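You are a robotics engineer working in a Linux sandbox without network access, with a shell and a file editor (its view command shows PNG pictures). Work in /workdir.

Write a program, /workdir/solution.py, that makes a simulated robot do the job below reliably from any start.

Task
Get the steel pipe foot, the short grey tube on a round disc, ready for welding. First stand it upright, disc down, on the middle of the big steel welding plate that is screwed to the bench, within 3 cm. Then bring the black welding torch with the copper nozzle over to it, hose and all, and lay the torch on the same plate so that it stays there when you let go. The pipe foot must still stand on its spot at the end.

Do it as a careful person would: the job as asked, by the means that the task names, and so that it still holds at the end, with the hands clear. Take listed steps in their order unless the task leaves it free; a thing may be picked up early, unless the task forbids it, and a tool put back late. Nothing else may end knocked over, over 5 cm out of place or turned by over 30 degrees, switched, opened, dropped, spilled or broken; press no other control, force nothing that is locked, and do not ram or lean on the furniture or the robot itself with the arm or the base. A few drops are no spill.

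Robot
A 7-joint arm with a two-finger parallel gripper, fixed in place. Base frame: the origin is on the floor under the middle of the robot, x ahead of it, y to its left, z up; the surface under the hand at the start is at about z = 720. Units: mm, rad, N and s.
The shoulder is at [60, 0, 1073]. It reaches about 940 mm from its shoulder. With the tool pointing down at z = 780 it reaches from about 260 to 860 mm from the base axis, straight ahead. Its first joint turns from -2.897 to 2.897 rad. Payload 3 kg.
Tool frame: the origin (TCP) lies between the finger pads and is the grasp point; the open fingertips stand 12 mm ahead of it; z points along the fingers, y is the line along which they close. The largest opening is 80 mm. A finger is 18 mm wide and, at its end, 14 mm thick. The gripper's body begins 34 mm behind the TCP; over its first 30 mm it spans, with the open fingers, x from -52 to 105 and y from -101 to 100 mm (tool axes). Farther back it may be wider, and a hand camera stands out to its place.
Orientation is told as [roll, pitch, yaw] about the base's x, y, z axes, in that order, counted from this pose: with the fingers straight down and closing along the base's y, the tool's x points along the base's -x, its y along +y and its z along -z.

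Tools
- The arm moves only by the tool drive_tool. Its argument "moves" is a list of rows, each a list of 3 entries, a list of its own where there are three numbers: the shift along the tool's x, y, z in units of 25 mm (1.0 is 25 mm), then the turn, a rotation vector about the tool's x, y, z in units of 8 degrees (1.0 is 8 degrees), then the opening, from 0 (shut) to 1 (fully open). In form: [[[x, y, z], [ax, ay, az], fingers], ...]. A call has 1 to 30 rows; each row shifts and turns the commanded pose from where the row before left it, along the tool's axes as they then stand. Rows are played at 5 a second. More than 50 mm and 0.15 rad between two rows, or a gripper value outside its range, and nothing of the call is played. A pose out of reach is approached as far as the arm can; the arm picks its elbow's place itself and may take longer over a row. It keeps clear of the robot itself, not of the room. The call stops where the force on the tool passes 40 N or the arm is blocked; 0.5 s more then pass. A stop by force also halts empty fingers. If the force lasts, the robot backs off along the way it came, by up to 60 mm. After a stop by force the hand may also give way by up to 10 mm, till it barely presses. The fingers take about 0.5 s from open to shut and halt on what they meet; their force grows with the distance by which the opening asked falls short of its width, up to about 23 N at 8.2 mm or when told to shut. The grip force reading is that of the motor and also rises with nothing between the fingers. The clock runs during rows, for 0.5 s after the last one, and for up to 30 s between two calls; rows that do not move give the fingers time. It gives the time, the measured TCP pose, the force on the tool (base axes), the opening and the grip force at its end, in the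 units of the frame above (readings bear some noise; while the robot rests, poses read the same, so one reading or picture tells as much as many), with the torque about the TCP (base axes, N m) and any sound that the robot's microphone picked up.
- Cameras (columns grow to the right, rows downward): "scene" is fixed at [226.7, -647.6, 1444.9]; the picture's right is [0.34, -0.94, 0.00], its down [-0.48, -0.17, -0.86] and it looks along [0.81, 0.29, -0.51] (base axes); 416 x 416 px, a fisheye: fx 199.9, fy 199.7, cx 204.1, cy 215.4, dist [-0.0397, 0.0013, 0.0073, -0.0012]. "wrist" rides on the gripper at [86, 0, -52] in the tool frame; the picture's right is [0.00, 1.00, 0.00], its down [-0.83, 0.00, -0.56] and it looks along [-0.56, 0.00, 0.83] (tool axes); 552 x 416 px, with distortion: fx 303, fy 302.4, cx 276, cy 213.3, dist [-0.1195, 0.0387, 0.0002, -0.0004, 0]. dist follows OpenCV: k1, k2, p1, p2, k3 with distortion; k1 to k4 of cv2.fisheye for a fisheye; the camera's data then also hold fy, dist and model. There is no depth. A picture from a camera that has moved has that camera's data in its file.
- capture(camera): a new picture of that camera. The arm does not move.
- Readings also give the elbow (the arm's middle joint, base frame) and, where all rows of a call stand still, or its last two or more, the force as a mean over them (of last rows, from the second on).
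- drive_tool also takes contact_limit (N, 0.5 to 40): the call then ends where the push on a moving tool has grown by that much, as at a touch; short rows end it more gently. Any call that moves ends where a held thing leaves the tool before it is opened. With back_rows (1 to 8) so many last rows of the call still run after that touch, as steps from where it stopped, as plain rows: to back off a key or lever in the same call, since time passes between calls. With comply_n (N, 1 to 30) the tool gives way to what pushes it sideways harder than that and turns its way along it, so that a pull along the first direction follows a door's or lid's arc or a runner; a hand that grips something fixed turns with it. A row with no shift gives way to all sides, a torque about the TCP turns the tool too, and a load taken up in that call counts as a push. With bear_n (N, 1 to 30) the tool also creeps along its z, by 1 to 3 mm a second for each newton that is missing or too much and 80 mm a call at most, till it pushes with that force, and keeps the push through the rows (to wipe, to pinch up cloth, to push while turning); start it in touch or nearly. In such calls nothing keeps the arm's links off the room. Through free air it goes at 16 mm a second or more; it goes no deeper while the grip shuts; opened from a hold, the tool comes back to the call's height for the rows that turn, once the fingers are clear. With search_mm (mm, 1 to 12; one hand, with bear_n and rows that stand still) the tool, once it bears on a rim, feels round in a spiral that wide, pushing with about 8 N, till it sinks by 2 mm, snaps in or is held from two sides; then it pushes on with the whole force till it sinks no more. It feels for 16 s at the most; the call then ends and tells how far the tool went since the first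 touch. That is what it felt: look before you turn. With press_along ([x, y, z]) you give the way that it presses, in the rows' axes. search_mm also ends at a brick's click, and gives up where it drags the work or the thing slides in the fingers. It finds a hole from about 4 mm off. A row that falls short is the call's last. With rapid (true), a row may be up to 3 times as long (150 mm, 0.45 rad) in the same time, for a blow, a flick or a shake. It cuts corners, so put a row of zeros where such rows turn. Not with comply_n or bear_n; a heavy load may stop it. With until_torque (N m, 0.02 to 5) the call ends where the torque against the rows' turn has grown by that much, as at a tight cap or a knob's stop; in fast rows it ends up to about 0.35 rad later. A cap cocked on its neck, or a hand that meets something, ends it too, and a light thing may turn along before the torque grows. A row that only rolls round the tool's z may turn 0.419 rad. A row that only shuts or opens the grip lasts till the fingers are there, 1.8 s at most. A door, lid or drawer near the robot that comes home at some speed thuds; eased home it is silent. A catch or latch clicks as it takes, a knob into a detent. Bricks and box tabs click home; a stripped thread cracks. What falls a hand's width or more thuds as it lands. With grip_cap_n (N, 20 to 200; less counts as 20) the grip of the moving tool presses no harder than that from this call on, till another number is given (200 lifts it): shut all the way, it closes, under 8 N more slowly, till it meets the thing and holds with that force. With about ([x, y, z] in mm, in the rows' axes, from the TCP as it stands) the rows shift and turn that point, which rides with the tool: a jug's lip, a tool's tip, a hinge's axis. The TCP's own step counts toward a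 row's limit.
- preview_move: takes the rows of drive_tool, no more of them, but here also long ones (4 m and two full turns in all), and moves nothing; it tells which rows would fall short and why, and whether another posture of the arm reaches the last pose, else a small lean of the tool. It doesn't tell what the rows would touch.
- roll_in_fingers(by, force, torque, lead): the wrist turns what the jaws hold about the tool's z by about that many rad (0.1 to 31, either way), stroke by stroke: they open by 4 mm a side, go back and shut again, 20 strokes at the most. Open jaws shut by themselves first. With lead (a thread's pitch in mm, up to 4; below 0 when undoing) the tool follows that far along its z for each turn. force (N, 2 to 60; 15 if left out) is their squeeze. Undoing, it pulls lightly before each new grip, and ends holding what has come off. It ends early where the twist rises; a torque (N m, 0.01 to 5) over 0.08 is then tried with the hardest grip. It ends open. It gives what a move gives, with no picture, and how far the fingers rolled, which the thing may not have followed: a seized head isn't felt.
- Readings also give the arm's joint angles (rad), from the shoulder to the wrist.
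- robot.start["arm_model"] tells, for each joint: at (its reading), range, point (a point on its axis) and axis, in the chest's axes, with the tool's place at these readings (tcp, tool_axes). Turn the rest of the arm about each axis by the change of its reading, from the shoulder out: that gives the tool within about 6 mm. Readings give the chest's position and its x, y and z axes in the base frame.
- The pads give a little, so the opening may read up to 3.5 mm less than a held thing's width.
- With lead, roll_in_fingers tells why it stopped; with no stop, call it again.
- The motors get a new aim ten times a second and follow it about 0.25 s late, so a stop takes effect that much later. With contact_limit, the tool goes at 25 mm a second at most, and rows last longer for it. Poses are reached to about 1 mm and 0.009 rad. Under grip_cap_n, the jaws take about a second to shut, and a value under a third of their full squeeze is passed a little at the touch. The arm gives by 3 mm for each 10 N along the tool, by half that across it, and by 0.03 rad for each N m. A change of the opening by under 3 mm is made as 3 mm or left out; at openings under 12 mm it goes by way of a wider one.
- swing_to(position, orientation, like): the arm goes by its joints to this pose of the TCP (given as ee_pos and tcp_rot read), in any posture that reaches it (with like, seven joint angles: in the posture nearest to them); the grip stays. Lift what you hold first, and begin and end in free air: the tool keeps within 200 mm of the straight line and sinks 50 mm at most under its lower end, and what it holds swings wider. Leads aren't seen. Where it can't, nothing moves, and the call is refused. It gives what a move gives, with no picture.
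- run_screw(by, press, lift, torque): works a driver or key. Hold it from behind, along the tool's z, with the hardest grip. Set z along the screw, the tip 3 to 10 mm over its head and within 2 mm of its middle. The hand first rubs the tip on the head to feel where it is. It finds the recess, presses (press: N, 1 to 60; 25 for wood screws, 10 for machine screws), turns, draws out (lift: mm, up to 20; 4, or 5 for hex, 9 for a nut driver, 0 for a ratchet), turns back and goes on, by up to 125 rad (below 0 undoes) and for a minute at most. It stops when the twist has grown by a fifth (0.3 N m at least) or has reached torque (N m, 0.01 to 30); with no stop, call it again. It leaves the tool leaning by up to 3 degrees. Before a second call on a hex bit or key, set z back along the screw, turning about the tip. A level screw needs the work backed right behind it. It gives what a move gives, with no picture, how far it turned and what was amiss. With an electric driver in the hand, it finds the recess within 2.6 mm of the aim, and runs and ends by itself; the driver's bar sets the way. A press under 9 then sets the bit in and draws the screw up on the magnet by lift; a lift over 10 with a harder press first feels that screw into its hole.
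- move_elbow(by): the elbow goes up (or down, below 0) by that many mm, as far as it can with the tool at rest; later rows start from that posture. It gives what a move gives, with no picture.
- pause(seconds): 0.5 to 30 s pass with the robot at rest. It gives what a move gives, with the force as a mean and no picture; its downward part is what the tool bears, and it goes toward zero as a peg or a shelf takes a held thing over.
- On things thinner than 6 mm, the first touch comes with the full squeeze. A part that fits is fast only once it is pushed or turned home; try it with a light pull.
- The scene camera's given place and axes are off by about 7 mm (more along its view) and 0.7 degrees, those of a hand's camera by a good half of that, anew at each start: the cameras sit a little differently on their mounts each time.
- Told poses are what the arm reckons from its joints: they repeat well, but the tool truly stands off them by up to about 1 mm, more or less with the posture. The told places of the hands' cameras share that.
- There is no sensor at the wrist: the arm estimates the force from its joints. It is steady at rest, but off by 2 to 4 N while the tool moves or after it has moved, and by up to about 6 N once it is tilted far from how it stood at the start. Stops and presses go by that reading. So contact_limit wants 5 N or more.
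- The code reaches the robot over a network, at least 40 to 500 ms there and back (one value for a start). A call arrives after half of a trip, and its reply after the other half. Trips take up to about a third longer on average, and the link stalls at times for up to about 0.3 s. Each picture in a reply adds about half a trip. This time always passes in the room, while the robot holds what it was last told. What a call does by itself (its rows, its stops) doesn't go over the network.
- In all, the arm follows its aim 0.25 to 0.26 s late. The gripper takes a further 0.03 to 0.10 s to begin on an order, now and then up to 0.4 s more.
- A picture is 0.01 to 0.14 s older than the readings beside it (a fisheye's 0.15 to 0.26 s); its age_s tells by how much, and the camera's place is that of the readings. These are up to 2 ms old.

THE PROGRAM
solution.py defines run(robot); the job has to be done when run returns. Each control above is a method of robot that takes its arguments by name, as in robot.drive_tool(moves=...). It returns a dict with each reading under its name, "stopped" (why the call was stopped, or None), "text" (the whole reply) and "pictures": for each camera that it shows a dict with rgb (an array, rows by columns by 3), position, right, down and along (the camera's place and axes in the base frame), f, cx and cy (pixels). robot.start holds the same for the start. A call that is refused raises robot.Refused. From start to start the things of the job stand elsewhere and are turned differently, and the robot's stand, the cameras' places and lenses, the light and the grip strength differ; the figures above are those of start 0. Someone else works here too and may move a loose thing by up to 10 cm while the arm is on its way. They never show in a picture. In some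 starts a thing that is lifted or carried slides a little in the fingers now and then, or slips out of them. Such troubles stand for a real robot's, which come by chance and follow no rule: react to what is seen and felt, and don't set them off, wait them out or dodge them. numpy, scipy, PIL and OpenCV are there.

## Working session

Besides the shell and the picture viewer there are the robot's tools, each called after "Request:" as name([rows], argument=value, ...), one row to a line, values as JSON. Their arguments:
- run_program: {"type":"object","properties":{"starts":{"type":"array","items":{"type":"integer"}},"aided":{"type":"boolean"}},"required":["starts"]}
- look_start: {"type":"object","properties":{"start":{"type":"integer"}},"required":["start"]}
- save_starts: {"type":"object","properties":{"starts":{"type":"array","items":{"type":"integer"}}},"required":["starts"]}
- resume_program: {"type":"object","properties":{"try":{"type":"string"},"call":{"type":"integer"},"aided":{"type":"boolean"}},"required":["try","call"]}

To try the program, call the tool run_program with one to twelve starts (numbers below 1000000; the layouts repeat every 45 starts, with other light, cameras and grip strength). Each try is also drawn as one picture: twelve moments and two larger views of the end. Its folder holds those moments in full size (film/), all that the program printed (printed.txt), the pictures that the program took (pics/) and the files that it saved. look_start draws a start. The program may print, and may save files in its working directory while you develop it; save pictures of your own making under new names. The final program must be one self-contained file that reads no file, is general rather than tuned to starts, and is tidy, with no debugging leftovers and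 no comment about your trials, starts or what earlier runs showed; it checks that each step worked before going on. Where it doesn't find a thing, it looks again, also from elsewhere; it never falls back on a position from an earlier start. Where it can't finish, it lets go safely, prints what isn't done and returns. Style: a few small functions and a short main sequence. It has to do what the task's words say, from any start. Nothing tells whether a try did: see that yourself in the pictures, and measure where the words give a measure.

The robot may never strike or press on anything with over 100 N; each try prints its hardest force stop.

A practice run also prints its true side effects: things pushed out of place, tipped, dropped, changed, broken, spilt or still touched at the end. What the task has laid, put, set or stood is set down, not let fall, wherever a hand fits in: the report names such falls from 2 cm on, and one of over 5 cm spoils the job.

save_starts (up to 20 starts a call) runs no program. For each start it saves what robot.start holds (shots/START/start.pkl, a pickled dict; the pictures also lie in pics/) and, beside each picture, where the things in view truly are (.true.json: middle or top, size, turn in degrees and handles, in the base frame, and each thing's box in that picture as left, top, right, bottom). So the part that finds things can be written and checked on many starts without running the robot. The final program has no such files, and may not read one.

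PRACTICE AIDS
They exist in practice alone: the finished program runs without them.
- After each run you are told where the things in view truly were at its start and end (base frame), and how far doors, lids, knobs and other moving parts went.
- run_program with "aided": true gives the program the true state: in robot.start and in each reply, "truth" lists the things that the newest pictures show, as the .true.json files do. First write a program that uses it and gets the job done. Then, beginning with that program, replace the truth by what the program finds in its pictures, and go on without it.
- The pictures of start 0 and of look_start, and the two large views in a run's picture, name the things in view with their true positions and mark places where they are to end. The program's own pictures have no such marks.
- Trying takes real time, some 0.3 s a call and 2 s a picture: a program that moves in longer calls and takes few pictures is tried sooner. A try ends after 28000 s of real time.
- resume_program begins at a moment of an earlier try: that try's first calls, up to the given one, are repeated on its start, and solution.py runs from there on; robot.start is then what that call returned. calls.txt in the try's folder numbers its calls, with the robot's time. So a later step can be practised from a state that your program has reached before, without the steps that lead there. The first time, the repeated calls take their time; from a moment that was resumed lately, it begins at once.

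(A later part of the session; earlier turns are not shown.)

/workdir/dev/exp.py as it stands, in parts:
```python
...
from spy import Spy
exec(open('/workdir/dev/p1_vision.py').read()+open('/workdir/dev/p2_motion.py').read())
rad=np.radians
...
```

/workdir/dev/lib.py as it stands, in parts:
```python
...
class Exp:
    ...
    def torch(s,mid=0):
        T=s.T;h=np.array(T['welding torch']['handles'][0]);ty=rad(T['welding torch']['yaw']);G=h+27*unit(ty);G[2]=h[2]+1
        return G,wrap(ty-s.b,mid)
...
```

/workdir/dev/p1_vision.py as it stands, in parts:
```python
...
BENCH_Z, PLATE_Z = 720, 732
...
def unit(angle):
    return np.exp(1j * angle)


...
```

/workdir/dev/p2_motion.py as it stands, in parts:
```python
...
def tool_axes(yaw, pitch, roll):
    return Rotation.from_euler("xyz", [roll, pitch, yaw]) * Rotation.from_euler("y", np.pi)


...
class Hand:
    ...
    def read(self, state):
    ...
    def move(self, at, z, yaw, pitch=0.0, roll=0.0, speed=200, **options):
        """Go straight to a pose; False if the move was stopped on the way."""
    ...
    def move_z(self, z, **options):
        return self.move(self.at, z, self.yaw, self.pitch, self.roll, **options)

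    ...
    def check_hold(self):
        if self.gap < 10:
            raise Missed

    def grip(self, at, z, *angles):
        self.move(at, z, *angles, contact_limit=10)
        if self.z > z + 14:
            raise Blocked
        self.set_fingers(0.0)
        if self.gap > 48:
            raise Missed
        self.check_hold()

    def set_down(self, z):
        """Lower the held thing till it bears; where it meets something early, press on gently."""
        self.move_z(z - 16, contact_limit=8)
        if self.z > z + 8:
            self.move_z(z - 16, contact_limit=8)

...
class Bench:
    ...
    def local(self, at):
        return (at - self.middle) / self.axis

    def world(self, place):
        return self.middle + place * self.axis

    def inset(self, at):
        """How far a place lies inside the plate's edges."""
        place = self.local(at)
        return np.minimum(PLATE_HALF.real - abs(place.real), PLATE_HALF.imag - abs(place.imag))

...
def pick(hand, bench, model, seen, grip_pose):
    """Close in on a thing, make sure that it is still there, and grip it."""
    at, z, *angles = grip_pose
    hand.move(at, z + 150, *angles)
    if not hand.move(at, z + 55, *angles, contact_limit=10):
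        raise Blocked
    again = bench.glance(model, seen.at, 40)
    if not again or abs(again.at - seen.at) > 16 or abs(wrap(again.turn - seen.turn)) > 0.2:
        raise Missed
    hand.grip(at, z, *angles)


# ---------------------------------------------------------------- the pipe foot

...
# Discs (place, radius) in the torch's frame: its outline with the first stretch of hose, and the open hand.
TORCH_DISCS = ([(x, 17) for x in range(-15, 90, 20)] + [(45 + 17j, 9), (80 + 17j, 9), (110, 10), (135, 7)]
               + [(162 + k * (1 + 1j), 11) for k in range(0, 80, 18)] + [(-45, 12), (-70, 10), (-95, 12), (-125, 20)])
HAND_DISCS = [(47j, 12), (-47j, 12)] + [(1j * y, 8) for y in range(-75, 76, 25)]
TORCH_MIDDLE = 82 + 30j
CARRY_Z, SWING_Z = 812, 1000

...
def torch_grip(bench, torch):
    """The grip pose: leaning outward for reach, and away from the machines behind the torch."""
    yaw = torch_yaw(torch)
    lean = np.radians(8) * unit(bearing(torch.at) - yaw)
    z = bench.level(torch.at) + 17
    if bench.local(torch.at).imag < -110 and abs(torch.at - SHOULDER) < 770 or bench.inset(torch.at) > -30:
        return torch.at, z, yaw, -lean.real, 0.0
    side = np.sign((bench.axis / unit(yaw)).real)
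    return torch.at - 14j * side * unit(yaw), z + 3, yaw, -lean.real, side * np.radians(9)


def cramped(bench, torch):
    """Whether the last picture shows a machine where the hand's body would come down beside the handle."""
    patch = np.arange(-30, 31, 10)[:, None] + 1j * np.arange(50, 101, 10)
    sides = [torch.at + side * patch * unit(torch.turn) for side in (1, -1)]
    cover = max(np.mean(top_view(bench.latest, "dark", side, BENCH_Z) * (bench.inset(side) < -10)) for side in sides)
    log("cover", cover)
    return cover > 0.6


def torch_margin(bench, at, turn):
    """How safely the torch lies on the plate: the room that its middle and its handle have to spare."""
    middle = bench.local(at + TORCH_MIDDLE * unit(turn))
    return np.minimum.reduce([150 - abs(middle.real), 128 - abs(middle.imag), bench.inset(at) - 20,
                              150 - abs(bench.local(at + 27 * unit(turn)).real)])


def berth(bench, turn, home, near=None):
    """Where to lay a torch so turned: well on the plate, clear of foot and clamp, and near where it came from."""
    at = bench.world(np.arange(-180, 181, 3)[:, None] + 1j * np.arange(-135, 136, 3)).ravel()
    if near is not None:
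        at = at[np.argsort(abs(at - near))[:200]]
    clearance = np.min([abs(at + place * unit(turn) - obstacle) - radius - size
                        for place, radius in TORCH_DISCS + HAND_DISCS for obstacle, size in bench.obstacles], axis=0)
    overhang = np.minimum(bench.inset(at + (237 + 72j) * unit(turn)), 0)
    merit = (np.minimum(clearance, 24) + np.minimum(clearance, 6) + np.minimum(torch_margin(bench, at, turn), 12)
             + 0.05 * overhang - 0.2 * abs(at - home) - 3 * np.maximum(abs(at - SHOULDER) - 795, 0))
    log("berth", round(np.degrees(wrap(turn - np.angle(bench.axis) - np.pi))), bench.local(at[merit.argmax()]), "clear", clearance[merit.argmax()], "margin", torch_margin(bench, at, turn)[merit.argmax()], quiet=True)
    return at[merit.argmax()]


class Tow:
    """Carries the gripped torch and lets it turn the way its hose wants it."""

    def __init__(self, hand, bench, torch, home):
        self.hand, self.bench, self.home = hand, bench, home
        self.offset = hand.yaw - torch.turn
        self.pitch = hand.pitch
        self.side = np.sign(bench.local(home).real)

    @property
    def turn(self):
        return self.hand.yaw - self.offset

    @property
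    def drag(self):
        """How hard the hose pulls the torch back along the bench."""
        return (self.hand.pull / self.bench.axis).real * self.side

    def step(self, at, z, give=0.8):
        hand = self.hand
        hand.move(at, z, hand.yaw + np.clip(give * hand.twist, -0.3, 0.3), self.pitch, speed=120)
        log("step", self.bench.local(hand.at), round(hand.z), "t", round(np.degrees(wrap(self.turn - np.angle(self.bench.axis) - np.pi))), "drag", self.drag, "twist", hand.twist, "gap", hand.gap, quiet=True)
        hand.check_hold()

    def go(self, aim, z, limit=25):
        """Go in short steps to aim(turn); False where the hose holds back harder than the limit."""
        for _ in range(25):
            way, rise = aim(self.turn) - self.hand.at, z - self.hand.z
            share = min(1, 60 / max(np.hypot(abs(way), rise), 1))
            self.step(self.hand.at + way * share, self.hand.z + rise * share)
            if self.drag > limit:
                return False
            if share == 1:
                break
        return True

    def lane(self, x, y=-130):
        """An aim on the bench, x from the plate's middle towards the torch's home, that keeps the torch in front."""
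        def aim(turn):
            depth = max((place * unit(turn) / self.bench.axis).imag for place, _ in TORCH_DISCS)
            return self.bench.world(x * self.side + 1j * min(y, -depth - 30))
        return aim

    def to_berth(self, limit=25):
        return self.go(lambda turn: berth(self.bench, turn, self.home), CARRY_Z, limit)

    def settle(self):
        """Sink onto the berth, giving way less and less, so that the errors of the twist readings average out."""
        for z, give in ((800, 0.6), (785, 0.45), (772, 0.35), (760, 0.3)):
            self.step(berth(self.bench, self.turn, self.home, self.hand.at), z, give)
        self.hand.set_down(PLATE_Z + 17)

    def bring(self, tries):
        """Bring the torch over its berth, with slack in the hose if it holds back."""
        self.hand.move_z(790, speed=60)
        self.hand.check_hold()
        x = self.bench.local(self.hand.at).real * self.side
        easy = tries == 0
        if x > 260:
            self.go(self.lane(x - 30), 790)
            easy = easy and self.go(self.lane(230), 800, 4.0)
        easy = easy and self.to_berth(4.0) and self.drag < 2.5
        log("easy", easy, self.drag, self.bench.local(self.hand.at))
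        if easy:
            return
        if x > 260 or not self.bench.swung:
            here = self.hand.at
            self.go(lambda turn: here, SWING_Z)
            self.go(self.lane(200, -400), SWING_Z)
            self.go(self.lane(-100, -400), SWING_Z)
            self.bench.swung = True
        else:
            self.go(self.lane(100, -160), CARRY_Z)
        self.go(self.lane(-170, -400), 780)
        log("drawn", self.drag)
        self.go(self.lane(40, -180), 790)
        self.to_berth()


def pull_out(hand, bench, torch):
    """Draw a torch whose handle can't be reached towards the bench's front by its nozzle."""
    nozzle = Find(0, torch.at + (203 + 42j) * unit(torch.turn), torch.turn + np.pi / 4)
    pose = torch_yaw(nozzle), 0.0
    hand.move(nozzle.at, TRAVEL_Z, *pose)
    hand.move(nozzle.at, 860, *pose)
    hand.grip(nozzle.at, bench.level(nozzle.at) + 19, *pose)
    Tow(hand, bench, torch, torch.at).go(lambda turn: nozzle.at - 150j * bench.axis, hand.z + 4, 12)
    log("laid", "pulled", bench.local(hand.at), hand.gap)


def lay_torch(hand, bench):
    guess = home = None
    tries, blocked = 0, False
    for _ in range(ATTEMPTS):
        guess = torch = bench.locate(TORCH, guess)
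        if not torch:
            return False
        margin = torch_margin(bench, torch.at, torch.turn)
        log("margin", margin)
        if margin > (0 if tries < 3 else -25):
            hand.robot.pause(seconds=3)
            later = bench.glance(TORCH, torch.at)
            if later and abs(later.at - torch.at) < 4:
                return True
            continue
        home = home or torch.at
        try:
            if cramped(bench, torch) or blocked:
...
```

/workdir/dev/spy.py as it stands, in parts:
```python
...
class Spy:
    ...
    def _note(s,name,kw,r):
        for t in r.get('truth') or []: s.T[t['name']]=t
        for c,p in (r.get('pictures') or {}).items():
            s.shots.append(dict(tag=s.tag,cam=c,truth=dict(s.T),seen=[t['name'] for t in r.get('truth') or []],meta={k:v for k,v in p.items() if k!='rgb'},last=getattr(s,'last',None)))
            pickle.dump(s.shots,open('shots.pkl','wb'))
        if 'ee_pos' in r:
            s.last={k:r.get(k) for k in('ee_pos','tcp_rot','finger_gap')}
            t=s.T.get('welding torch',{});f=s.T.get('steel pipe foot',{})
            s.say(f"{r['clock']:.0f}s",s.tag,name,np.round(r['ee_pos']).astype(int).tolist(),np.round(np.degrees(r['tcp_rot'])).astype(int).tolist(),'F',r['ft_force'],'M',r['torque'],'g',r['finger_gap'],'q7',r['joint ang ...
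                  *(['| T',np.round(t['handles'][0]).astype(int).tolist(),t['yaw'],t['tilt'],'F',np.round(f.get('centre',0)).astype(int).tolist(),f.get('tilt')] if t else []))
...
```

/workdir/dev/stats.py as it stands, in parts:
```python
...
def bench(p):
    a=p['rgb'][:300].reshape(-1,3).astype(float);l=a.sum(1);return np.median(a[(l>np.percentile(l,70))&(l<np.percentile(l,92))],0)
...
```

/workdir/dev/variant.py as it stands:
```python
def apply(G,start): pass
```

```bash
cd /workdir/dev; python3 - <<'E'
s=open('p2_motion.py').read()
def rep(a,b,new):
    global s
    i=s.index(a);j=s.index(b,i);s=s[:i]+new+s[j:]
def sub(a,b):
    global s
    assert a in s,a
    s=s.replace(a,b)
sub("np.arange(50, 101, 10)","np.arange(40, 81, 5)");sub('"dark", side','"grey", side');sub("cover > 0.6","cover > 0.33")
sub('''    hand.move(at, z + 150, *angles)
    if not hand.move(at, z + 55, *angles, contact_limit=10):
''','''    x, y, down = tool_axes(*angles).apply([0, 0, 1])
    slant = (x + 1j * y) / down
    hand.move(at + 150 * slant, z + 150, *angles)
    if not hand.move(at + 55 * slant, z + 55, *angles, contact_limit=14):
''')
sub("self.move(at, z, *angles, contact_limit=10)","self.move(at, z, *angles, contact_limit=12)")
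sub("side * np.radians(9)","side * np.radians(12)");sub("z + 3, yaw","z + 6, yaw")
sub('''        if self.gap > 48:
            raise Missed
        self.check_hold()
''','')
sub('''    hand.grip(at, z, *angles)
''','''    hand.grip(at, z, *angles)
    if not 25 < hand.gap < 48:
        raise Missed
''')
sub('''    Tow(hand, bench, torch, torch.at).go(lambda turn: nozzle.at - 150j * bench.axis, hand.z + 4, 12)
''','''    hand.move(nozzle.at - 170j * bench.axis, hand.z, *pose, contact_limit=15)
''')
sub("TORCH_DISCS = ([(x, 17)","TORCH_DISCS = ([(x, 23)")
sub("(-45, 12), (-70, 10), (-95, 12), (-125, 20)]","(-45, 12), (-70, 8), (-95, 4), (-125, 0)]")
sub("CARRY_Z, SWING_Z = 812, 1000","CARRY_Z, SWING_Z = 830, 1000")
rep('def torch_margin','def berth','''def torch_margin(bench, at, turn):
    """How well the torch lies on the plate: the room that its middle and its handle have to spare."""
    places = [bench.local(at + place * unit(turn)) for place in (TORCH_MIDDLE, 27)]
    return np.min([[150 - abs(place.real), 130 - abs(place.imag)] for place in places], axis=(0, 1))


''')
sub("def berth(bench, turn, home, near=None)","def berth(bench, turn, home, spare, near=None)")
sub("np.minimum(torch_margin(bench, at, turn), 12)\n","np.minimum(torch_margin(bench, at, turn), spare)\n             + np.minimum(bench.inset(at), 25)")
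sub("             + 0.05 * overhang"," + 0.05 * overhang")
rep("    def go(self, aim","def pull_out",'''    @property
    def held_back(self):
        """Whether the hose trails behind the torch and pulls on it."""
        trailing = (unit(self.turn) / self.bench.axis).real * self.side < -0.2
        return self.drag > (3.5 if trailing else 10)

    def go(self, aim, z, wary=False):
        """Go in short steps to aim(turn); if wary, end with False once the hose holds back."""
        for _ in range(20):
            way, rise = aim(self.turn) - self.hand.at, z - self.hand.z
            share = min(1, 60 / max(np.hypot(abs(way), rise), 1))
            self.step(self.hand.at + way * share, self.hand.z + rise * share)
            if self.drag > 25 or wary and self.held_back:
                return False
            if share == 1:
                break
        return True

    def lane(self, x, y=-130):
        """An aim x from the plate's middle towards the torch's home, with torch and hose in front of all else."""
        def aim(turn):
            depth = max((place * unit(turn) / self.bench.axis).imag for place in (237 + 72j, 162, -220))
            return self.bench.world(x * self.side + 1j * min(y, -depth - 30))
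        return aim

    def berth(self, turn, near=None):
        return berth(self.bench, turn, self.home, self.spare, near)

    def settle(self):
        """Sink onto the berth, giving way less and less, so that the errors of the twist readings average out."""
        for give in (0.8, 0.7, 0.6):
            self.step(self.hand.at, CARRY_Z - 10 * give, give)
            self.go(self.berth, CARRY_Z)
        for z, give in ((800, 0.4), (775, 0.3), (760, 0.2)):
            self.step(self.berth(self.turn, self.hand.at), z, give)
        self.hand.set_down(PLATE_Z + 17)

    def bring(self, tries):
        """Bring the torch over its berth, with slack in the hose if it holds back."""
        self.hand.move_z(790, speed=60)
        self.hand.check_hold()
        x = self.bench.local(self.hand.at).real * self.side
        easy = tries == 0 or x < 150
        if x > 260:
            self.go(self.lane(x - 20), 790)
            easy = easy and self.go(self.lane(230), CARRY_Z, True)
        easy = easy and self.go(self.berth, CARRY_Z, True)
        log("easy", easy, self.drag, self.bench.local(self.hand.at))
        if easy:
            return
        if x > 260 or not self.bench.swung:
            here = self.hand.at
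            self.go(lambda turn: here, SWING_Z)
            self.go(self.lane(200, -400), SWING_Z)
            self.go(self.lane(-100, -400), SWING_Z)
            self.bench.swung = True
        else:
            self.go(self.lane(100, -160), CARRY_Z)
        self.go(self.lane(-170, -400), 780)
        log("drawn", self.drag)
        self.spare = 13
        self.go(self.lane(40, -180), CARRY_Z - 10)
        self.go(self.berth, CARRY_Z)


''')
sub("        self.pitch = hand.pitch\n","        self.pitch, self.spare = hand.pitch, 20\n")
sub("margin > (0 if tries < 3 else -25)","margin > (2 if tries < 3 else -25)")
open('p2_motion.py','w').write(s)
s=open('spy.py').read()
sub("""'q7',r['joint angles'][6],""","""'q7',r['joint angles'][6],'el',round(r['elbow'][2]),""")
open('spy.py','w').write(s)
s=open('res').read()
sub("""| tr '\\n' ';'; echo;""","""| sed 's/ foot (-\\?[0-9],-\\?[0-9])//;s/^margin -[0-9][0-9][0-9] \\(.*\\) centre.*/\\1]/' | uniq | head -${N:-24} | tr '\\n' ';'; echo -n " el$(grep -o ' el [0-9]*' $d/log.txt | cut -c5- | sort -n | head -1)"; echo;""")
open('res','w').write(s)
E
./build; grep -n "merit = " -A2 p2_motion.py
```

```text
284:    merit = (np.minimum(clearance, 24) + np.minimum(clearance, 6) + np.minimum(torch_margin(bench, at, turn), spare)
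285-             + np.minimum(bench.inset(at), 25) + 0.05 * overhang - 0.2 * abs(at - home) - 3 * np.maximum(abs(at - SHOULDER) - 795, 0))
286-    log("berth", round(np.degrees(wrap(turn - np.angle(bench.axis) - np.pi))), bench.local(at[merit.argmax()]), "clear", clearance[merit.argmax()], "margin", torch_margin(bench, at, turn)[merit.argmax()], quiet=True)
```

Request:
run_program(starts=[21,38,42,34,3,27], aided=true)

```text
start 21: the program crashed; ended at 17 s after 11 calls; force stops 0; side effects: none; picture: runs/023_start21/film.png
truly, at the start (base frame, mm): steel pipe foot middle [308.0, 247.0, 747.0], turned -119.0 degrees; welding plate top [467.0, 594.0, 732.0], turned -45.0 degrees; welding torch middle [745.0, 227.0, 744.0], turned -30.0 degrees
truly, at the end (base frame, mm): steel pipe foot middle [308.0, 247.0, 747.0], turned -119.0 degrees; welding plate top [467.0, 594.0, 732.0], turned -45.0 degrees; welding torch middle [745.0, 227.0, 744.0], turned -30.0 degrees
Traceback (most recent call last):
  File "/workdir/dev/hooks.py", line 43, in go
    S['r']=r=Spy(robot);variant.apply(G,int(os.getcwd().split('start')[-1]));run(r);r.say('RESULT END',state())
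                                                                             ~~~^^^
  File "solution.py", line 559, in run
    foot = stand_foot(hand, bench, None)
  File "solution.py", line 350, in stand_foot
    pick(hand, bench, FOOT, foot, (foot.at, bench.level(foot.at) + 36, bearing(foot.at), lean))
    ~~~~^^^^^^^^^^^^^^^^^^^^^^^^^^^^^^^^^^^^^^^^^^^^^^^^^^^^^^^^^^^^^^^^^^^^^^^^^^^^^^^^^^^^^^^
  File "solution.py", line 324, in pick
    x, y, down = tool_axes(*angles).apply([0, 0, 1])
                 ~~~~~~~~~^^^^^^^^^
TypeError: tool_axes() missing 1 required positional argument: 'roll'

start 38: the program crashed; ended at 21 s after 11 calls; force stops 0; side effects: none; picture: runs/023_start38/film.png
truly, at the start (base frame, mm): steel pipe foot middle [482.0, 347.0, 747.0], turned -36.0 degrees; welding plate top [502.0, 700.0, 732.0], turned -45.0 degrees; welding torch middle [786.0, 317.0, 734.0], turned 119.0 degrees
truly, at the end (base frame, mm): steel pipe foot middle [482.0, 347.0, 747.0], turned -36.0 degrees; welding plate top [502.0, 700.0, 732.0], turned -45.0 degrees; welding torch middle [786.0, 317.0, 734.0], turned 119.0 degrees; bench grinder start button middle [863.0, 370.0, 765.0], slid to -0.0 (shut 0.0, open 5.0); earth magnet middle [689.0, 654.0, 755.0], turned -68.0 degrees; drive wheel middle [859.0, 485.0, 850.0], turned to 0.0 degrees (shut 0.0, open 360.0); torch hose middle [824.0, 132.0, 760.0]
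truly, parts that move: drive wheel turns from 0 (shut) to 360 (open) degrees: 0 at the start, 0 to 0 on the way, 0 at the end; bench grinder start button slides from 0 (shut) to 5 (open) mm: -0 at the start, -0 to -0 on the way, -0 at the end
Traceback (most recent call last):
  File "/workdir/dev/hooks.py", line 43, in go
    S['r']=r=Spy(robot);variant.apply(G,int(os.getcwd().split('start')[-1]));run(r);r.say('RESULT END',state())
                                                                             ~~~^^^
  File "solution.py", line 559, in run
    foot = stand_foot(hand, bench, None)
  File "solution.py", line 350, in stand_foot
    pick(hand, bench, FOOT, foot, (foot.at, bench.level(foot.at) + 36, bearing(foot.at), lean))
    ~~~~^^^^^^^^^^^^^^^^^^^^^^^^^^^^^^^^^^^^^^^^^^^^^^^^^^^^^^^^^^^^^^^^^^^^^^^^^^^^^^^^^^^^^^^
  File "solution.py", line 324, in pick
    x, y, down = tool_axes(*angles).apply([0, 0, 1])
                 ~~~~~~~~~^^^^^^^^^
TypeError: tool_axes() missing 1 required positional argument: 'roll'

start 42: the program crashed; ended at 17 s after 11 calls; force stops 0; side effects: none; picture: runs/023_start42/film.png
truly, at the start (base frame, mm): steel pipe foot middle [455.0, 262.0, 747.0], turned -39.0 degrees; welding plate top [650.0, 340.0, 732.0], turned -90.0 degrees; welding torch middle [546.0, -304.0, 735.0], turned -25.0 degrees; pliers middle [652.0, 577.0, 728.0], turned 5.0 degrees
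truly, at the end (base frame, mm): steel pipe foot middle [455.0, 262.0, 747.0], turned -39.0 degrees; welding plate top [650.0, 340.0, 732.0], turned -90.0 degrees; welding torch middle [546.0, -304.0, 735.0], turned -25.0 degrees; earth magnet middle [748.0, 174.0, 755.0], turned -115.0 degrees; pliers middle [652.0, 577.0, 728.0], turned 5.0 degrees; drive wheel middle [750.0, -65.0, 850.0], turned to 0.0 degrees (shut 0.0, open 360.0)
truly, parts that move: drive wheel turns from 0 (shut) to 360 (open) degrees: 0 at the start, 0 to 0 on the way, 0 at the end
Traceback (most recent call last):
  File "/workdir/dev/hooks.py", line 43, in go
    S['r']=r=Spy(robot);variant.apply(G,int(os.getcwd().split('start')[-1]));run(r);r.say('RESULT END',state())
                                                                             ~~~^^^
  File "solution.py", line 559, in run
    foot = stand_foot(hand, bench, None)
  File "solution.py", line 350, in stand_foot
    pick(hand, bench, FOOT, foot, (foot.at, bench.level(foot.at) + 36, bearing(foot.at), lean))
    ~~~~^^^^^^^^^^^^^^^^^^^^^^^^^^^^^^^^^^^^^^^^^^^^^^^^^^^^^^^^^^^^^^^^^^^^^^^^^^^^^^^^^^^^^^^
  File "solution.py", line 324, in pick
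    x, y, down = tool_axes(*angles).apply([0, 0, 1])
                 ~~~~~~~~~^^^^^^^^^
TypeError: tool_axes() missing 1 required positional argument: 'roll'

start 34: the program crashed; ended at 18 s after 11 calls; force stops 0; side effects: none; picture: runs/023_start34/film.png
truly, at the start (base frame, mm): steel pipe foot middle [484.0, 380.0, 747.0], turned 56.0 degrees; welding plate top [467.0, 665.0, 732.0], turned -45.0 degrees; welding torch middle [616.0, 159.0, 735.0], turned 65.0 degrees
truly, at the end (base frame, mm): steel pipe foot middle [484.0, 380.0, 747.0], turned 56.0 degrees; welding plate top [467.0, 665.0, 732.0], turned -45.0 degrees; welding torch middle [616.0, 159.0, 735.0], turned 65.0 degrees; torch trigger middle [617.0, 181.0, 735.0], slid to -0.0 (shut 0.0, open 5.0); earth magnet middle [654.0, 617.0, 755.0], turned -70.0 degrees; drive wheel middle [824.0, 449.0, 850.0], turned to 0.0 degrees (shut 0.0, open 360.0); bench grinder start button middle [828.0, 334.0, 765.0], slid to -0.0 (shut 0.0, open 5.0); torch hose middle [780.0, 128.0, 790.0]; bench grinder stop button middle [859.0, 303.0, 765.0], slid to -0.0 (shut 0.0, open 5.0); earth lead middle [853.0, 285.0, 728.0]
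truly, parts that move: torch trigger slides from 0 (shut) to 5 (open) mm: -0 at the start, -0 to -0 on the way, -0 at the end; drive wheel turns from 0 (shut) to 360 (open) degrees: 0 at the start, 0 to 0 on the way, 0 at the end; bench grinder start button slides from 0 (shut) to 5 (open) mm: -0 at the start, -0 to -0 on the way, -0 at the end; bench grinder stop button slides from 0 (shut) to 5 (open) mm: -0 at the start, -0 to -0 on the way, -0 at the end
Traceback (most recent call last):
  File "/workdir/dev/hooks.py", line 43, in go
    S['r']=r=Spy(robot);variant.apply(G,int(os.getcwd().split('start')[-1]));run(r);r.say('RESULT END',state())
                                                                             ~~~^^^
  File "solution.py", line 559, in run
    foot = stand_foot(hand, bench, None)
  File "solution.py", line 350, in stand_foot
    pick(hand, bench, FOOT, foot, (foot.at, bench.level(foot.at) + 36, bearing(foot.at), lean))
    ~~~~^^^^^^^^^^^^^^^^^^^^^^^^^^^^^^^^^^^^^^^^^^^^^^^^^^^^^^^^^^^^^^^^^^^^^^^^^^^^^^^^^^^^^^^
  File "solution.py", line 324, in pick
    x, y, down = tool_axes(*angles).apply([0, 0, 1])
                 ~~~~~~~~~^^^^^^^^^
TypeError: tool_axes() missing 1 required positional argument: 'roll'

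start 3: the program crashed; ended at 16 s after 11 calls; force stops 0; side effects: none; picture: runs/023_start3/film.png
truly, at the start (base frame, mm): steel pipe foot middle [382.0, 307.0, 747.0], turned -110.0 degrees; welding plate top [502.0, 629.0, 732.0], turned -45.0 degrees; welding torch middle [737.0, 286.0, 735.0], turned 136.0 degrees
truly, at the end (base frame, mm): steel pipe foot middle [382.0, 307.0, 747.0], turned -110.0 degrees; welding plate top [502.0, 629.0, 732.0], turned -45.0 degrees; welding torch middle [737.0, 286.0, 735.0], turned 136.0 degrees; torch trigger middle [716.0, 294.0, 735.0], slid to -0.0 (shut 0.0, open 5.0)
truly, parts that move: torch trigger slides from 0 (shut) to 5 (open) mm: -0 at the start, -0 to -0 on the way, -0 at the end
Traceback (most recent call last):
  File "/workdir/dev/hooks.py", line 43, in go
    S['r']=r=Spy(robot);variant.apply(G,int(os.getcwd().split('start')[-1]));run(r);r.say('RESULT END',state())
                                                                             ~~~^^^
  File "solution.py", line 559, in run
    foot = stand_foot(hand, bench, None)
  File "solution.py", line 350, in stand_foot
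    pick(hand, bench, FOOT, foot, (foot.at, bench.level(foot.at) + 36, bearing(foot.at), lean))
    ~~~~^^^^^^^^^^^^^^^^^^^^^^^^^^^^^^^^^^^^^^^^^^^^^^^^^^^^^^^^^^^^^^^^^^^^^^^^^^^^^^^^^^^^^^^
  File "solution.py", line 324, in pick
    x, y, down = tool_axes(*angles).apply([0, 0, 1])
                 ~~~~~~~~~^^^^^^^^^
TypeError: tool_axes() missing 1 required positional argument: 'roll'

start 27: the program crashed; ended at 17 s after 11 calls; force stops 0; side effects: none; picture: runs/023_start27/film.png
truly, at the start (base frame, mm): steel pipe foot middle [410.0, 215.0, 747.0], turned -61.0 degrees; welding plate top [502.0, 629.0, 732.0], turned -45.0 degrees; welding torch middle [770.0, 31.0, 735.0], turned 34.0 degrees; earth magnet middle [689.0, 581.0, 755.0], turned -70.0 degrees
truly, at the end (base frame, mm): steel pipe foot middle [410.0, 215.0, 747.0], turned -61.0 degrees; welding torch middle [770.0, 31.0, 735.0], turned 34.0 degrees; torch hose middle [790.0, 131.0, 748.0]
Traceback (most recent call last):
  File "/workdir/dev/hooks.py", line 43, in go
    S['r']=r=Spy(robot);variant.apply(G,int(os.getcwd().split('start')[-1]));run(r);r.say('RESULT END',state())
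                                                                             ~~~^^^
  File "solution.py", line 559, in run
    foot = stand_foot(hand, bench, None)
  File "solution.py", line 350, in stand_foot
    pick(hand, bench, FOOT, foot, (foot.at, bench.level(foot.at) + 36, bearing(foot.at), lean))
    ~~~~^^^^^^^^^^^^^^^^^^^^^^^^^^^^^^^^^^^^^^^^^^^^^^^^^^^^^^^^^^^^^^^^^^^^^^^^^^^^^^^^^^^^^^^
  File "solution.py", line 324, in pick
    x, y, down = tool_axes(*angles).apply([0, 0, 1])
                 ~~~~~~~~~^^^^^^^^^
TypeError: tool_axes() missing 1 required positional argument: 'roll'
```

```bash
cd /workdir/dev; ./res 21 38 42 34 3 27
```

```text
== 21:  el1347
== 38:  el1214
== 42:  el1367
== 34:  el1296
== 3:  el1300
== 27:  el1312
```

```bash
cd /workdir/dev; cat p2_motion.py; cat p3_dev.py; cat build
```

```text
# ---------------------------------------------------------------- moving

class Missed(Exception):
    """The thing is not in the fingers, or has left them."""


class Blocked(Missed):
    """The hand met something on its way down."""


def tool_axes(yaw, pitch, roll):
    return Rotation.from_euler("xyz", [roll, pitch, yaw]) * Rotation.from_euler("y", np.pi)


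def wrist_yaw(yaw, at):
    """The same yaw, counted so that it lies within the wrist's range at that place."""
    return wrap(yaw, bearing(at) + np.pi / 4)


class Hand:
    def __init__(self, robot):
        self.robot, self.opening, self.idle_loads = robot, 1.0, []
        self.read(robot.start)

    def read(self, state):
        x, y, self.z = state["ee_pos"]
        self.roll, self.pitch, yaw = state["tcp_rot"]
        self.at = x + 1j * y
        self.yaw = wrist_yaw(yaw, self.at)
        self.gap, self.stopped = state["finger_gap"], state.get("stopped")
        load = np.array([*state["ft_force"][:2], state["torque"][2]])
        if self.opening == 1 and self.z > 830 and not self.stopped:
            self.idle_loads.append(load)
        fx, fy, self.twist = load - np.mean(self.idle_loads or [0], axis=0)
        self.pull = fx + 1j * fy

    def move(self, at, z, yaw, pitch=0.0, roll=0.0, speed=200, **options):
        """Go straight to a pose; False if the move was stopped on the way."""
        start = np.array([self.at.real, self.at.imag, self.z, self.yaw, self.pitch, self.roll])
        change = np.array([at.real, at.imag, z, yaw, pitch, roll]) - start
        count = int(max(np.linalg.norm(change[:3]) * 5 / speed, abs(change[3:]).sum() / 0.12)) + 1
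        axes = [tool_axes(*(start + change * k / count)[3:]) for k in range(count + 1)]
        rows = [[(a.inv().apply(change[:3]) / count / 25).tolist(),
                 ((a.inv() * b).as_rotvec(degrees=True) / 8).tolist(), self.opening]
                for a, b in zip(axes, axes[1:])]
        for first in range(0, count, 30):
            self.read(self.robot.drive_tool(moves=rows[first:first + 30], **options))
            if self.stopped:
                return False
        return True

    def move_z(self, z, **options):
        return self.move(self.at, z, self.yaw, self.pitch, self.roll, **options)

    def set_fingers(self, *openings):
        self.opening = openings[-1]
        self.read(self.robot.drive_tool(moves=[[[0, 0, 0], [0, 0, 0], opening] for opening in openings]))

    def check_hold(self):
        if self.gap < 10:
            raise Missed

    def grip(self, at, z, *angles):
        self.move(at, z, *angles, contact_limit=12)
        if self.z > z + 14:
            raise Blocked
        self.set_fingers(0.0)

    def set_down(self, z):
        """Lower the held thing till it bears; where it meets something early, press on gently."""
        self.move_z(z - 16, contact_limit=8)
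        if self.z > z + 8:
            self.move_z(z - 16, contact_limit=8)

    def let_go(self):
        """Open slowly, so that the thing settles between the fingers, and rise clear of it."""
        held = min(self.gap / 80 + 0.04, 1) if self.gap > 10 else 1
        self.set_fingers(*np.repeat(np.linspace(held, 1, 13 if held < 1 else 1), 2).tolist())
        self.move_z(max(self.z, 880), speed=120)

    def hover(self, target, distance, tilt, yaw):
        """Bring the camera to this distance from a place on the bench, tilted from the vertical."""
        pitch = np.radians(26) - tilt
        lens = tool_axes(yaw, pitch, 0).apply([86, 0, -52])
        at = target - distance * np.sin(tilt) * unit(yaw) - complex(*lens[:2])
        z = BENCH_Z + distance * np.cos(tilt) - lens[2]
        yaw = wrist_yaw(yaw, at)
        if abs(at - self.at) > 150 or abs(yaw - self.yaw) > 0.8:
            if self.z < TRAVEL_Z - 10:
                self.move_z(TRAVEL_Z)
            self.move(at, max(z, TRAVEL_Z), yaw, pitch)
        if abs(at - self.at) + abs(z - self.z) + 100 * abs(yaw - self.yaw) + 100 * abs(pitch - self.pitch) > 8:
            self.move(at, z, yaw, pitch)


# ---------------------------------------------------------------- finding the things

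class Bench:
    """What is known of the bench. Its own frame has the plate's middle as origin and y away from the robot."""

    def __init__(self, hand):
        self.hand, self.white, self.middle, self.axis = hand, None, None, 1
        self.overview, self.latest, self.swung = [], None, False

    def local(self, at):
        return (at - self.middle) / self.axis

    def world(self, place):
        return self.middle + place * self.axis

    def inset(self, at):
        """How far a place lies inside the plate's edges."""
        place = self.local(at)
        return np.minimum(PLATE_HALF.real - abs(place.real), PLATE_HALF.imag - abs(place.imag))

    def level(self, at):
        return PLATE_Z if self.inset(at) > 0 else BENCH_Z

    def picture(self):
        raw = self.hand.robot.capture(camera="wrist")["pictures"]["wrist"]
        return raw if self.white is None else add_cues(raw, self.white)

    def survey(self, bearings=(50, 10, -30), radius=600):
        """Take overlapping pictures of everything within reach."""
        shots = []
        for angle in np.radians(bearings):
            self.hand.hover(SHOULDER + radius * unit(angle), 600, np.radians(25), angle)
            shots.append((self.picture(), SHOULDER + radius * unit(angle)))
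        if self.white is None:
            self.white = bench_colour([picture for picture, _ in shots])
        self.overview = [(add_cues(picture, self.white), middle) for picture, middle in shots]

    def candidates(self, model, fresh):
        """Likely places of a thing, best first, from one survey after another."""
        for bearings, radius in (((50, 10, -30), 600), ((-50, -10, 30, 70), 680)):
            if fresh or not self.overview:
                self.survey(bearings, radius)
            finds = [find(picture, model, BENCH_Z, middle, 420) for picture, middle in self.overview]
            finds = [f for f in finds if 250 < abs(f.at - SHOULDER) < 920]
            yield from sorted(finds, key=lambda f: -f.score)[:2]
            fresh = True

    def find_plate(self):
        for guess in self.candidates(PLATE, False):
            self.hand.hover(guess.at, 450, np.radians(22), bearing(guess.at))
            picture = self.picture()
            plate = find(picture, PLATE, BENCH_Z, guess.at, 120)
            log("plate", plate)
            if plate.score > 1.5:
                self.middle, self.axis = plate.at, unit(plate.turn)
                if self.local(SHOULDER).imag > 0:
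                    self.axis = -self.axis
                clamp = find(picture, CLAMP, PLATE_Z, plate.at, 190)
                self.obstacles = [(self.middle, 28)] + [(clamp.at, 30)] * (clamp.score > 0.4)
                log("clamp", clamp, self.local(clamp.at))
                return True
        return False

    def glance(self, model, near, span=130):
        """Find the foot or the torch near a place from where the camera is now."""
        picture = self.latest = self.picture()
        seen = find(picture, model, self.level(near), near, span)
        if self.level(seen.at) != self.level(near):
            seen = find(picture, model, self.level(seen.at), seen.at, 30)
        log("glance", "torch" if model is TORCH else "foot", seen)
        return seen if seen.score > 1.55 else None

    def inspect(self, model, guess):
        """Look closely, following the thing until it lies where the camera is aimed."""
        for _ in range(3):
            if model is TORCH:
                target = guess.at + 60 * unit(guess.turn) - 50 * unit(bearing(guess.at))
                self.hand.hover(target, 330, np.radians(8), torch_yaw(guess))
            else:
                self.hand.hover(guess.at, 260, np.radians(26), bearing(guess.at))
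            seen = self.glance(model, guess.at, 190)
            if seen is None or (abs(seen.at - guess.at) < 40 and abs(wrap(seen.turn - guess.turn)) < 0.6):
                return seen
            guess = seen
        return seen

    def locate(self, model, guess):
        """Look where the thing is thought to be; failing that, search the whole bench."""
        seen = guess and self.inspect(model, guess)
        if not seen:
            for hint in self.candidates(FOOT_AFAR if model is FOOT else model, fresh=guess is not None):
                seen = self.inspect(model, hint)
                if seen:
                    break
        return seen


def pick(hand, bench, model, seen, grip_pose):
    """Close in on a thing, make sure that it is still there, and grip it."""
    at, z, *angles = grip_pose
    x, y, down = tool_axes(*angles).apply([0, 0, 1])
    slant = (x + 1j * y) / down
    hand.move(at + 150 * slant, z + 150, *angles)
    if not hand.move(at + 55 * slant, z + 55, *angles, contact_limit=14):
        raise Blocked
    again = bench.glance(model, seen.at, 40)
    if not again or abs(again.at - seen.at) > 16 or abs(wrap(again.turn - seen.turn)) > 0.2:
        raise Missed
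    hand.grip(at, z, *angles)
    if not 25 < hand.gap < 48:
        raise Missed


# ---------------------------------------------------------------- the pipe foot

def stand_foot(hand, bench, guess):
    """Carry the foot to the plate's middle. The hand leans outward, for reach."""
    lean = np.radians(-18)
    for _ in range(ATTEMPTS):
        foot = bench.locate(FOOT, guess)
        if not foot:
            return None
        if abs(foot.at - bench.middle) < 16:
            return foot
        guess = foot
        with suppress(Missed):
            pick(hand, bench, FOOT, foot, (foot.at, bench.level(foot.at) + 36, bearing(foot.at), lean))
            if hand.move_z(806, speed=100):
                hand.move(bench.middle, 806, bearing(bench.middle), lean, speed=120)
            guess = foot._replace(at=hand.at)
            hand.check_hold()
            hand.set_down(PLATE_Z + 36)
        hand.let_go()
    return None


# ---------------------------------------------------------------- the torch

# Discs (place, radius) in the torch's frame: its outline with the first stretch of hose, and the open hand.
TORCH_DISCS = ([(x, 23) for x in range(-15, 90, 20)] + [(45 + 17j, 9), (80 + 17j, 9), (110, 10), (135, 7)]
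               + [(162 + k * (1 + 1j), 11) for k in range(0, 80, 18)] + [(-45, 12), (-70, 8), (-95, 4), (-125, 0)])
HAND_DISCS = [(47j, 12), (-47j, 12)] + [(1j * y, 8) for y in range(-75, 76, 25)]
TORCH_MIDDLE = 82 + 30j
CARRY_Z, SWING_Z = 830, 1000


def torch_yaw(torch):
    """Of the two ways round that the hand can grip the torch, the one that leaves the wrist most room."""
    middle = bearing(torch.at) + np.pi / 4
    return middle + wrap(2 * (torch.turn - middle)) / 2


def torch_grip(bench, torch):
    """The grip pose: leaning outward for reach, and away from the machines behind the torch."""
    yaw = torch_yaw(torch)
    lean = np.radians(8) * unit(bearing(torch.at) - yaw)
    z = bench.level(torch.at) + 17
    if bench.local(torch.at).imag < -110 and abs(torch.at - SHOULDER) < 770 or bench.inset(torch.at) > -30:
        return torch.at, z, yaw, -lean.real, 0.0
    side = np.sign((bench.axis / unit(yaw)).real)
    return torch.at - 14j * side * unit(yaw), z + 6, yaw, -lean.real, side * np.radians(12)


def cramped(bench, torch):
    """Whether the last picture shows a machine where the hand's body would come down beside the handle."""
    patch = np.arange(-30, 31, 10)[:, None] + 1j * np.arange(40, 81, 5)
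    sides = [torch.at + side * patch * unit(torch.turn) for side in (1, -1)]
    cover = max(np.mean(top_view(bench.latest, "grey", side, BENCH_Z) * (bench.inset(side) < -10)) for side in sides)
    log("cover", cover)
    return cover > 0.33


def torch_margin(bench, at, turn):
    """How well the torch lies on the plate: the room that its middle and its handle have to spare."""
    places = [bench.local(at + place * unit(turn)) for place in (TORCH_MIDDLE, 27)]
    return np.min([[150 - abs(place.real), 130 - abs(place.imag)] for place in places], axis=(0, 1))


def berth(bench, turn, home, spare, near=None):
    """Where to lay a torch so turned: well on the plate, clear of foot and clamp, and near where it came from."""
    at = bench.world(np.arange(-180, 181, 3)[:, None] + 1j * np.arange(-135, 136, 3)).ravel()
    if near is not None:
        at = at[np.argsort(abs(at - near))[:200]]
    clearance = np.min([abs(at + place * unit(turn) - obstacle) - radius - size
                        for place, radius in TORCH_DISCS + HAND_DISCS for obstacle, size in bench.obstacles], axis=0)
    overhang = np.minimum(bench.inset(at + (237 + 72j) * unit(turn)), 0)
    merit = (np.minimum(clearance, 24) + np.minimum(clearance, 6) + np.minimum(torch_margin(bench, at, turn), spare)
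             + np.minimum(bench.inset(at), 25) + 0.05 * overhang - 0.2 * abs(at - home) - 3 * np.maximum(abs(at - SHOULDER) - 795, 0))
    log("berth", round(np.degrees(wrap(turn - np.angle(bench.axis) - np.pi))), bench.local(at[merit.argmax()]), "clear", clearance[merit.argmax()], "margin", torch_margin(bench, at, turn)[merit.argmax()], quiet=True)
    return at[merit.argmax()]


class Tow:
    """Carries the gripped torch and lets it turn the way its hose wants it."""

    def __init__(self, hand, bench, torch, home):
        self.hand, self.bench, self.home = hand, bench, home
        self.offset = hand.yaw - torch.turn
        self.pitch, self.spare = hand.pitch, 20
        self.side = np.sign(bench.local(home).real)

    @property
    def turn(self):
        return self.hand.yaw - self.offset

    @property
    def drag(self):
        """How hard the hose pulls the torch back along the bench."""
        return (self.hand.pull / self.bench.axis).real * self.side

    def step(self, at, z, give=0.8):
        hand = self.hand
        hand.move(at, z, hand.yaw + np.clip(give * hand.twist, -0.3, 0.3), self.pitch, speed=120)
        log("step", self.bench.local(hand.at), round(hand.z), "t", round(np.degrees(wrap(self.turn - np.angle(self.bench.axis) - np.pi))), "drag", self.drag, "twist", hand.twist, "gap", hand.gap, quiet=True)
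        hand.check_hold()

    @property
    def held_back(self):
        """Whether the hose trails behind the torch and pulls on it."""
        trailing = (unit(self.turn) / self.bench.axis).real * self.side < -0.2
        return self.drag > (3.5 if trailing else 10)

    def go(self, aim, z, wary=False):
        """Go in short steps to aim(turn); if wary, end with False once the hose holds back."""
        for _ in range(20):
            way, rise = aim(self.turn) - self.hand.at, z - self.hand.z
            share = min(1, 60 / max(np.hypot(abs(way), rise), 1))
            self.step(self.hand.at + way * share, self.hand.z + rise * share)
            if self.drag > 25 or wary and self.held_back:
                return False
            if share == 1:
                break
        return True

    def lane(self, x, y=-130):
        """An aim x from the plate's middle towards the torch's home, with torch and hose in front of all else."""
        def aim(turn):
            depth = max((place * unit(turn) / self.bench.axis).imag for place in (237 + 72j, 162, -220))
            return self.bench.world(x * self.side + 1j * min(y, -depth - 30))
        return aim

    def berth(self, turn, near=None):
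        return berth(self.bench, turn, self.home, self.spare, near)

    def settle(self):
        """Sink onto the berth, giving way less and less, so that the errors of the twist readings average out."""
        for give in (0.8, 0.7, 0.6):
            self.step(self.hand.at, CARRY_Z - 10 * give, give)
            self.go(self.berth, CARRY_Z)
        for z, give in ((800, 0.4), (775, 0.3), (760, 0.2)):
            self.step(self.berth(self.turn, self.hand.at), z, give)
        self.hand.set_down(PLATE_Z + 17)

    def bring(self, tries):
        """Bring the torch over its berth, with slack in the hose if it holds back."""
        self.hand.move_z(790, speed=60)
        self.hand.check_hold()
        x = self.bench.local(self.hand.at).real * self.side
        easy = tries == 0 or x < 150
        if x > 260:
            self.go(self.lane(x - 20), 790)
            easy = easy and self.go(self.lane(230), CARRY_Z, True)
        easy = easy and self.go(self.berth, CARRY_Z, True)
        log("easy", easy, self.drag, self.bench.local(self.hand.at))
        if easy:
            return
        if x > 260 or not self.bench.swung:
            here = self.hand.at
            self.go(lambda turn: here, SWING_Z)
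            self.go(self.lane(200, -400), SWING_Z)
            self.go(self.lane(-100, -400), SWING_Z)
            self.bench.swung = True
        else:
            self.go(self.lane(100, -160), CARRY_Z)
        self.go(self.lane(-170, -400), 780)
        log("drawn", self.drag)
        self.spare = 13
        self.go(self.lane(40, -180), CARRY_Z - 10)
        self.go(self.berth, CARRY_Z)


def pull_out(hand, bench, torch):
    """Draw a torch whose handle can't be reached towards the bench's front by its nozzle."""
    nozzle = Find(0, torch.at + (203 + 42j) * unit(torch.turn), torch.turn + np.pi / 4)
    pose = torch_yaw(nozzle), 0.0
    hand.move(nozzle.at, TRAVEL_Z, *pose)
    hand.move(nozzle.at, 860, *pose)
    hand.grip(nozzle.at, bench.level(nozzle.at) + 19, *pose)
    hand.move(nozzle.at - 170j * bench.axis, hand.z, *pose, contact_limit=15)
    log("laid", "pulled", bench.local(hand.at), hand.gap)


def lay_torch(hand, bench):
    guess = home = None
    tries, blocked = 0, False
    for _ in range(ATTEMPTS):
        guess = torch = bench.locate(TORCH, guess)
        if not torch:
            return False
        margin = torch_margin(bench, torch.at, torch.turn)
        log("margin", margin)
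        if margin > (2 if tries < 3 else -25):
            hand.robot.pause(seconds=3)
            later = bench.glance(TORCH, torch.at)
            if later and abs(later.at - torch.at) < 4:
                return True
            continue
        home = home or torch.at
        try:
            if cramped(bench, torch) or blocked:
                blocked = False
                pull_out(hand, bench, torch)
            else:
                pick(hand, bench, TORCH, torch, torch_grip(bench, torch))
                tow = Tow(hand, bench, torch, home)
                try:
                    tow.bring(tries)
                    tow.settle()
                finally:
                    guess = Find(0, hand.at, tow.turn)
                tries += 1
                log("laid", bench.local(hand.at), hand.z, "t", round(np.degrees(wrap(tow.turn - np.angle(bench.axis) - np.pi))), tow.drag, hand.twist, hand.gap)
        except Missed as trouble:
            blocked = isinstance(trouble, Blocked)
            log("slipped", type(trouble).__name__, bench.local(hand.at), hand.z)
        hand.let_go()
    return False


def run(robot):
    hand = Hand(robot)
    bench = Bench(hand)
    if not bench.find_plate():
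        print("Not done: the welding plate was not found; foot and torch are untouched.")
        return
    foot = stand_foot(hand, bench, None)
    if not foot:
        print("Not done: the pipe foot is not on the plate's middle, and the torch was not brought.")
    elif not lay_torch(hand, bench):
        print("Not done: the torch does not lie on the plate.")
    elif not stand_foot(hand, bench, foot):
        print("Not done: the pipe foot has left the plate's middle.")
    hand.move_z(max(hand.z, TRAVEL_Z))


# ---- dev hooks
import sys; sys.path.insert(0,'/workdir/dev')
from hooks import log, wrap_run
run = wrap_run(run, globals())
#!/bin/bash
cd /workdir/dev; cat p1_vision.py p2_motion.py p3_dev.py > ../solution.py; python3 -c "import ast;ast.parse(open('/workdir/solution.py').read())"
```

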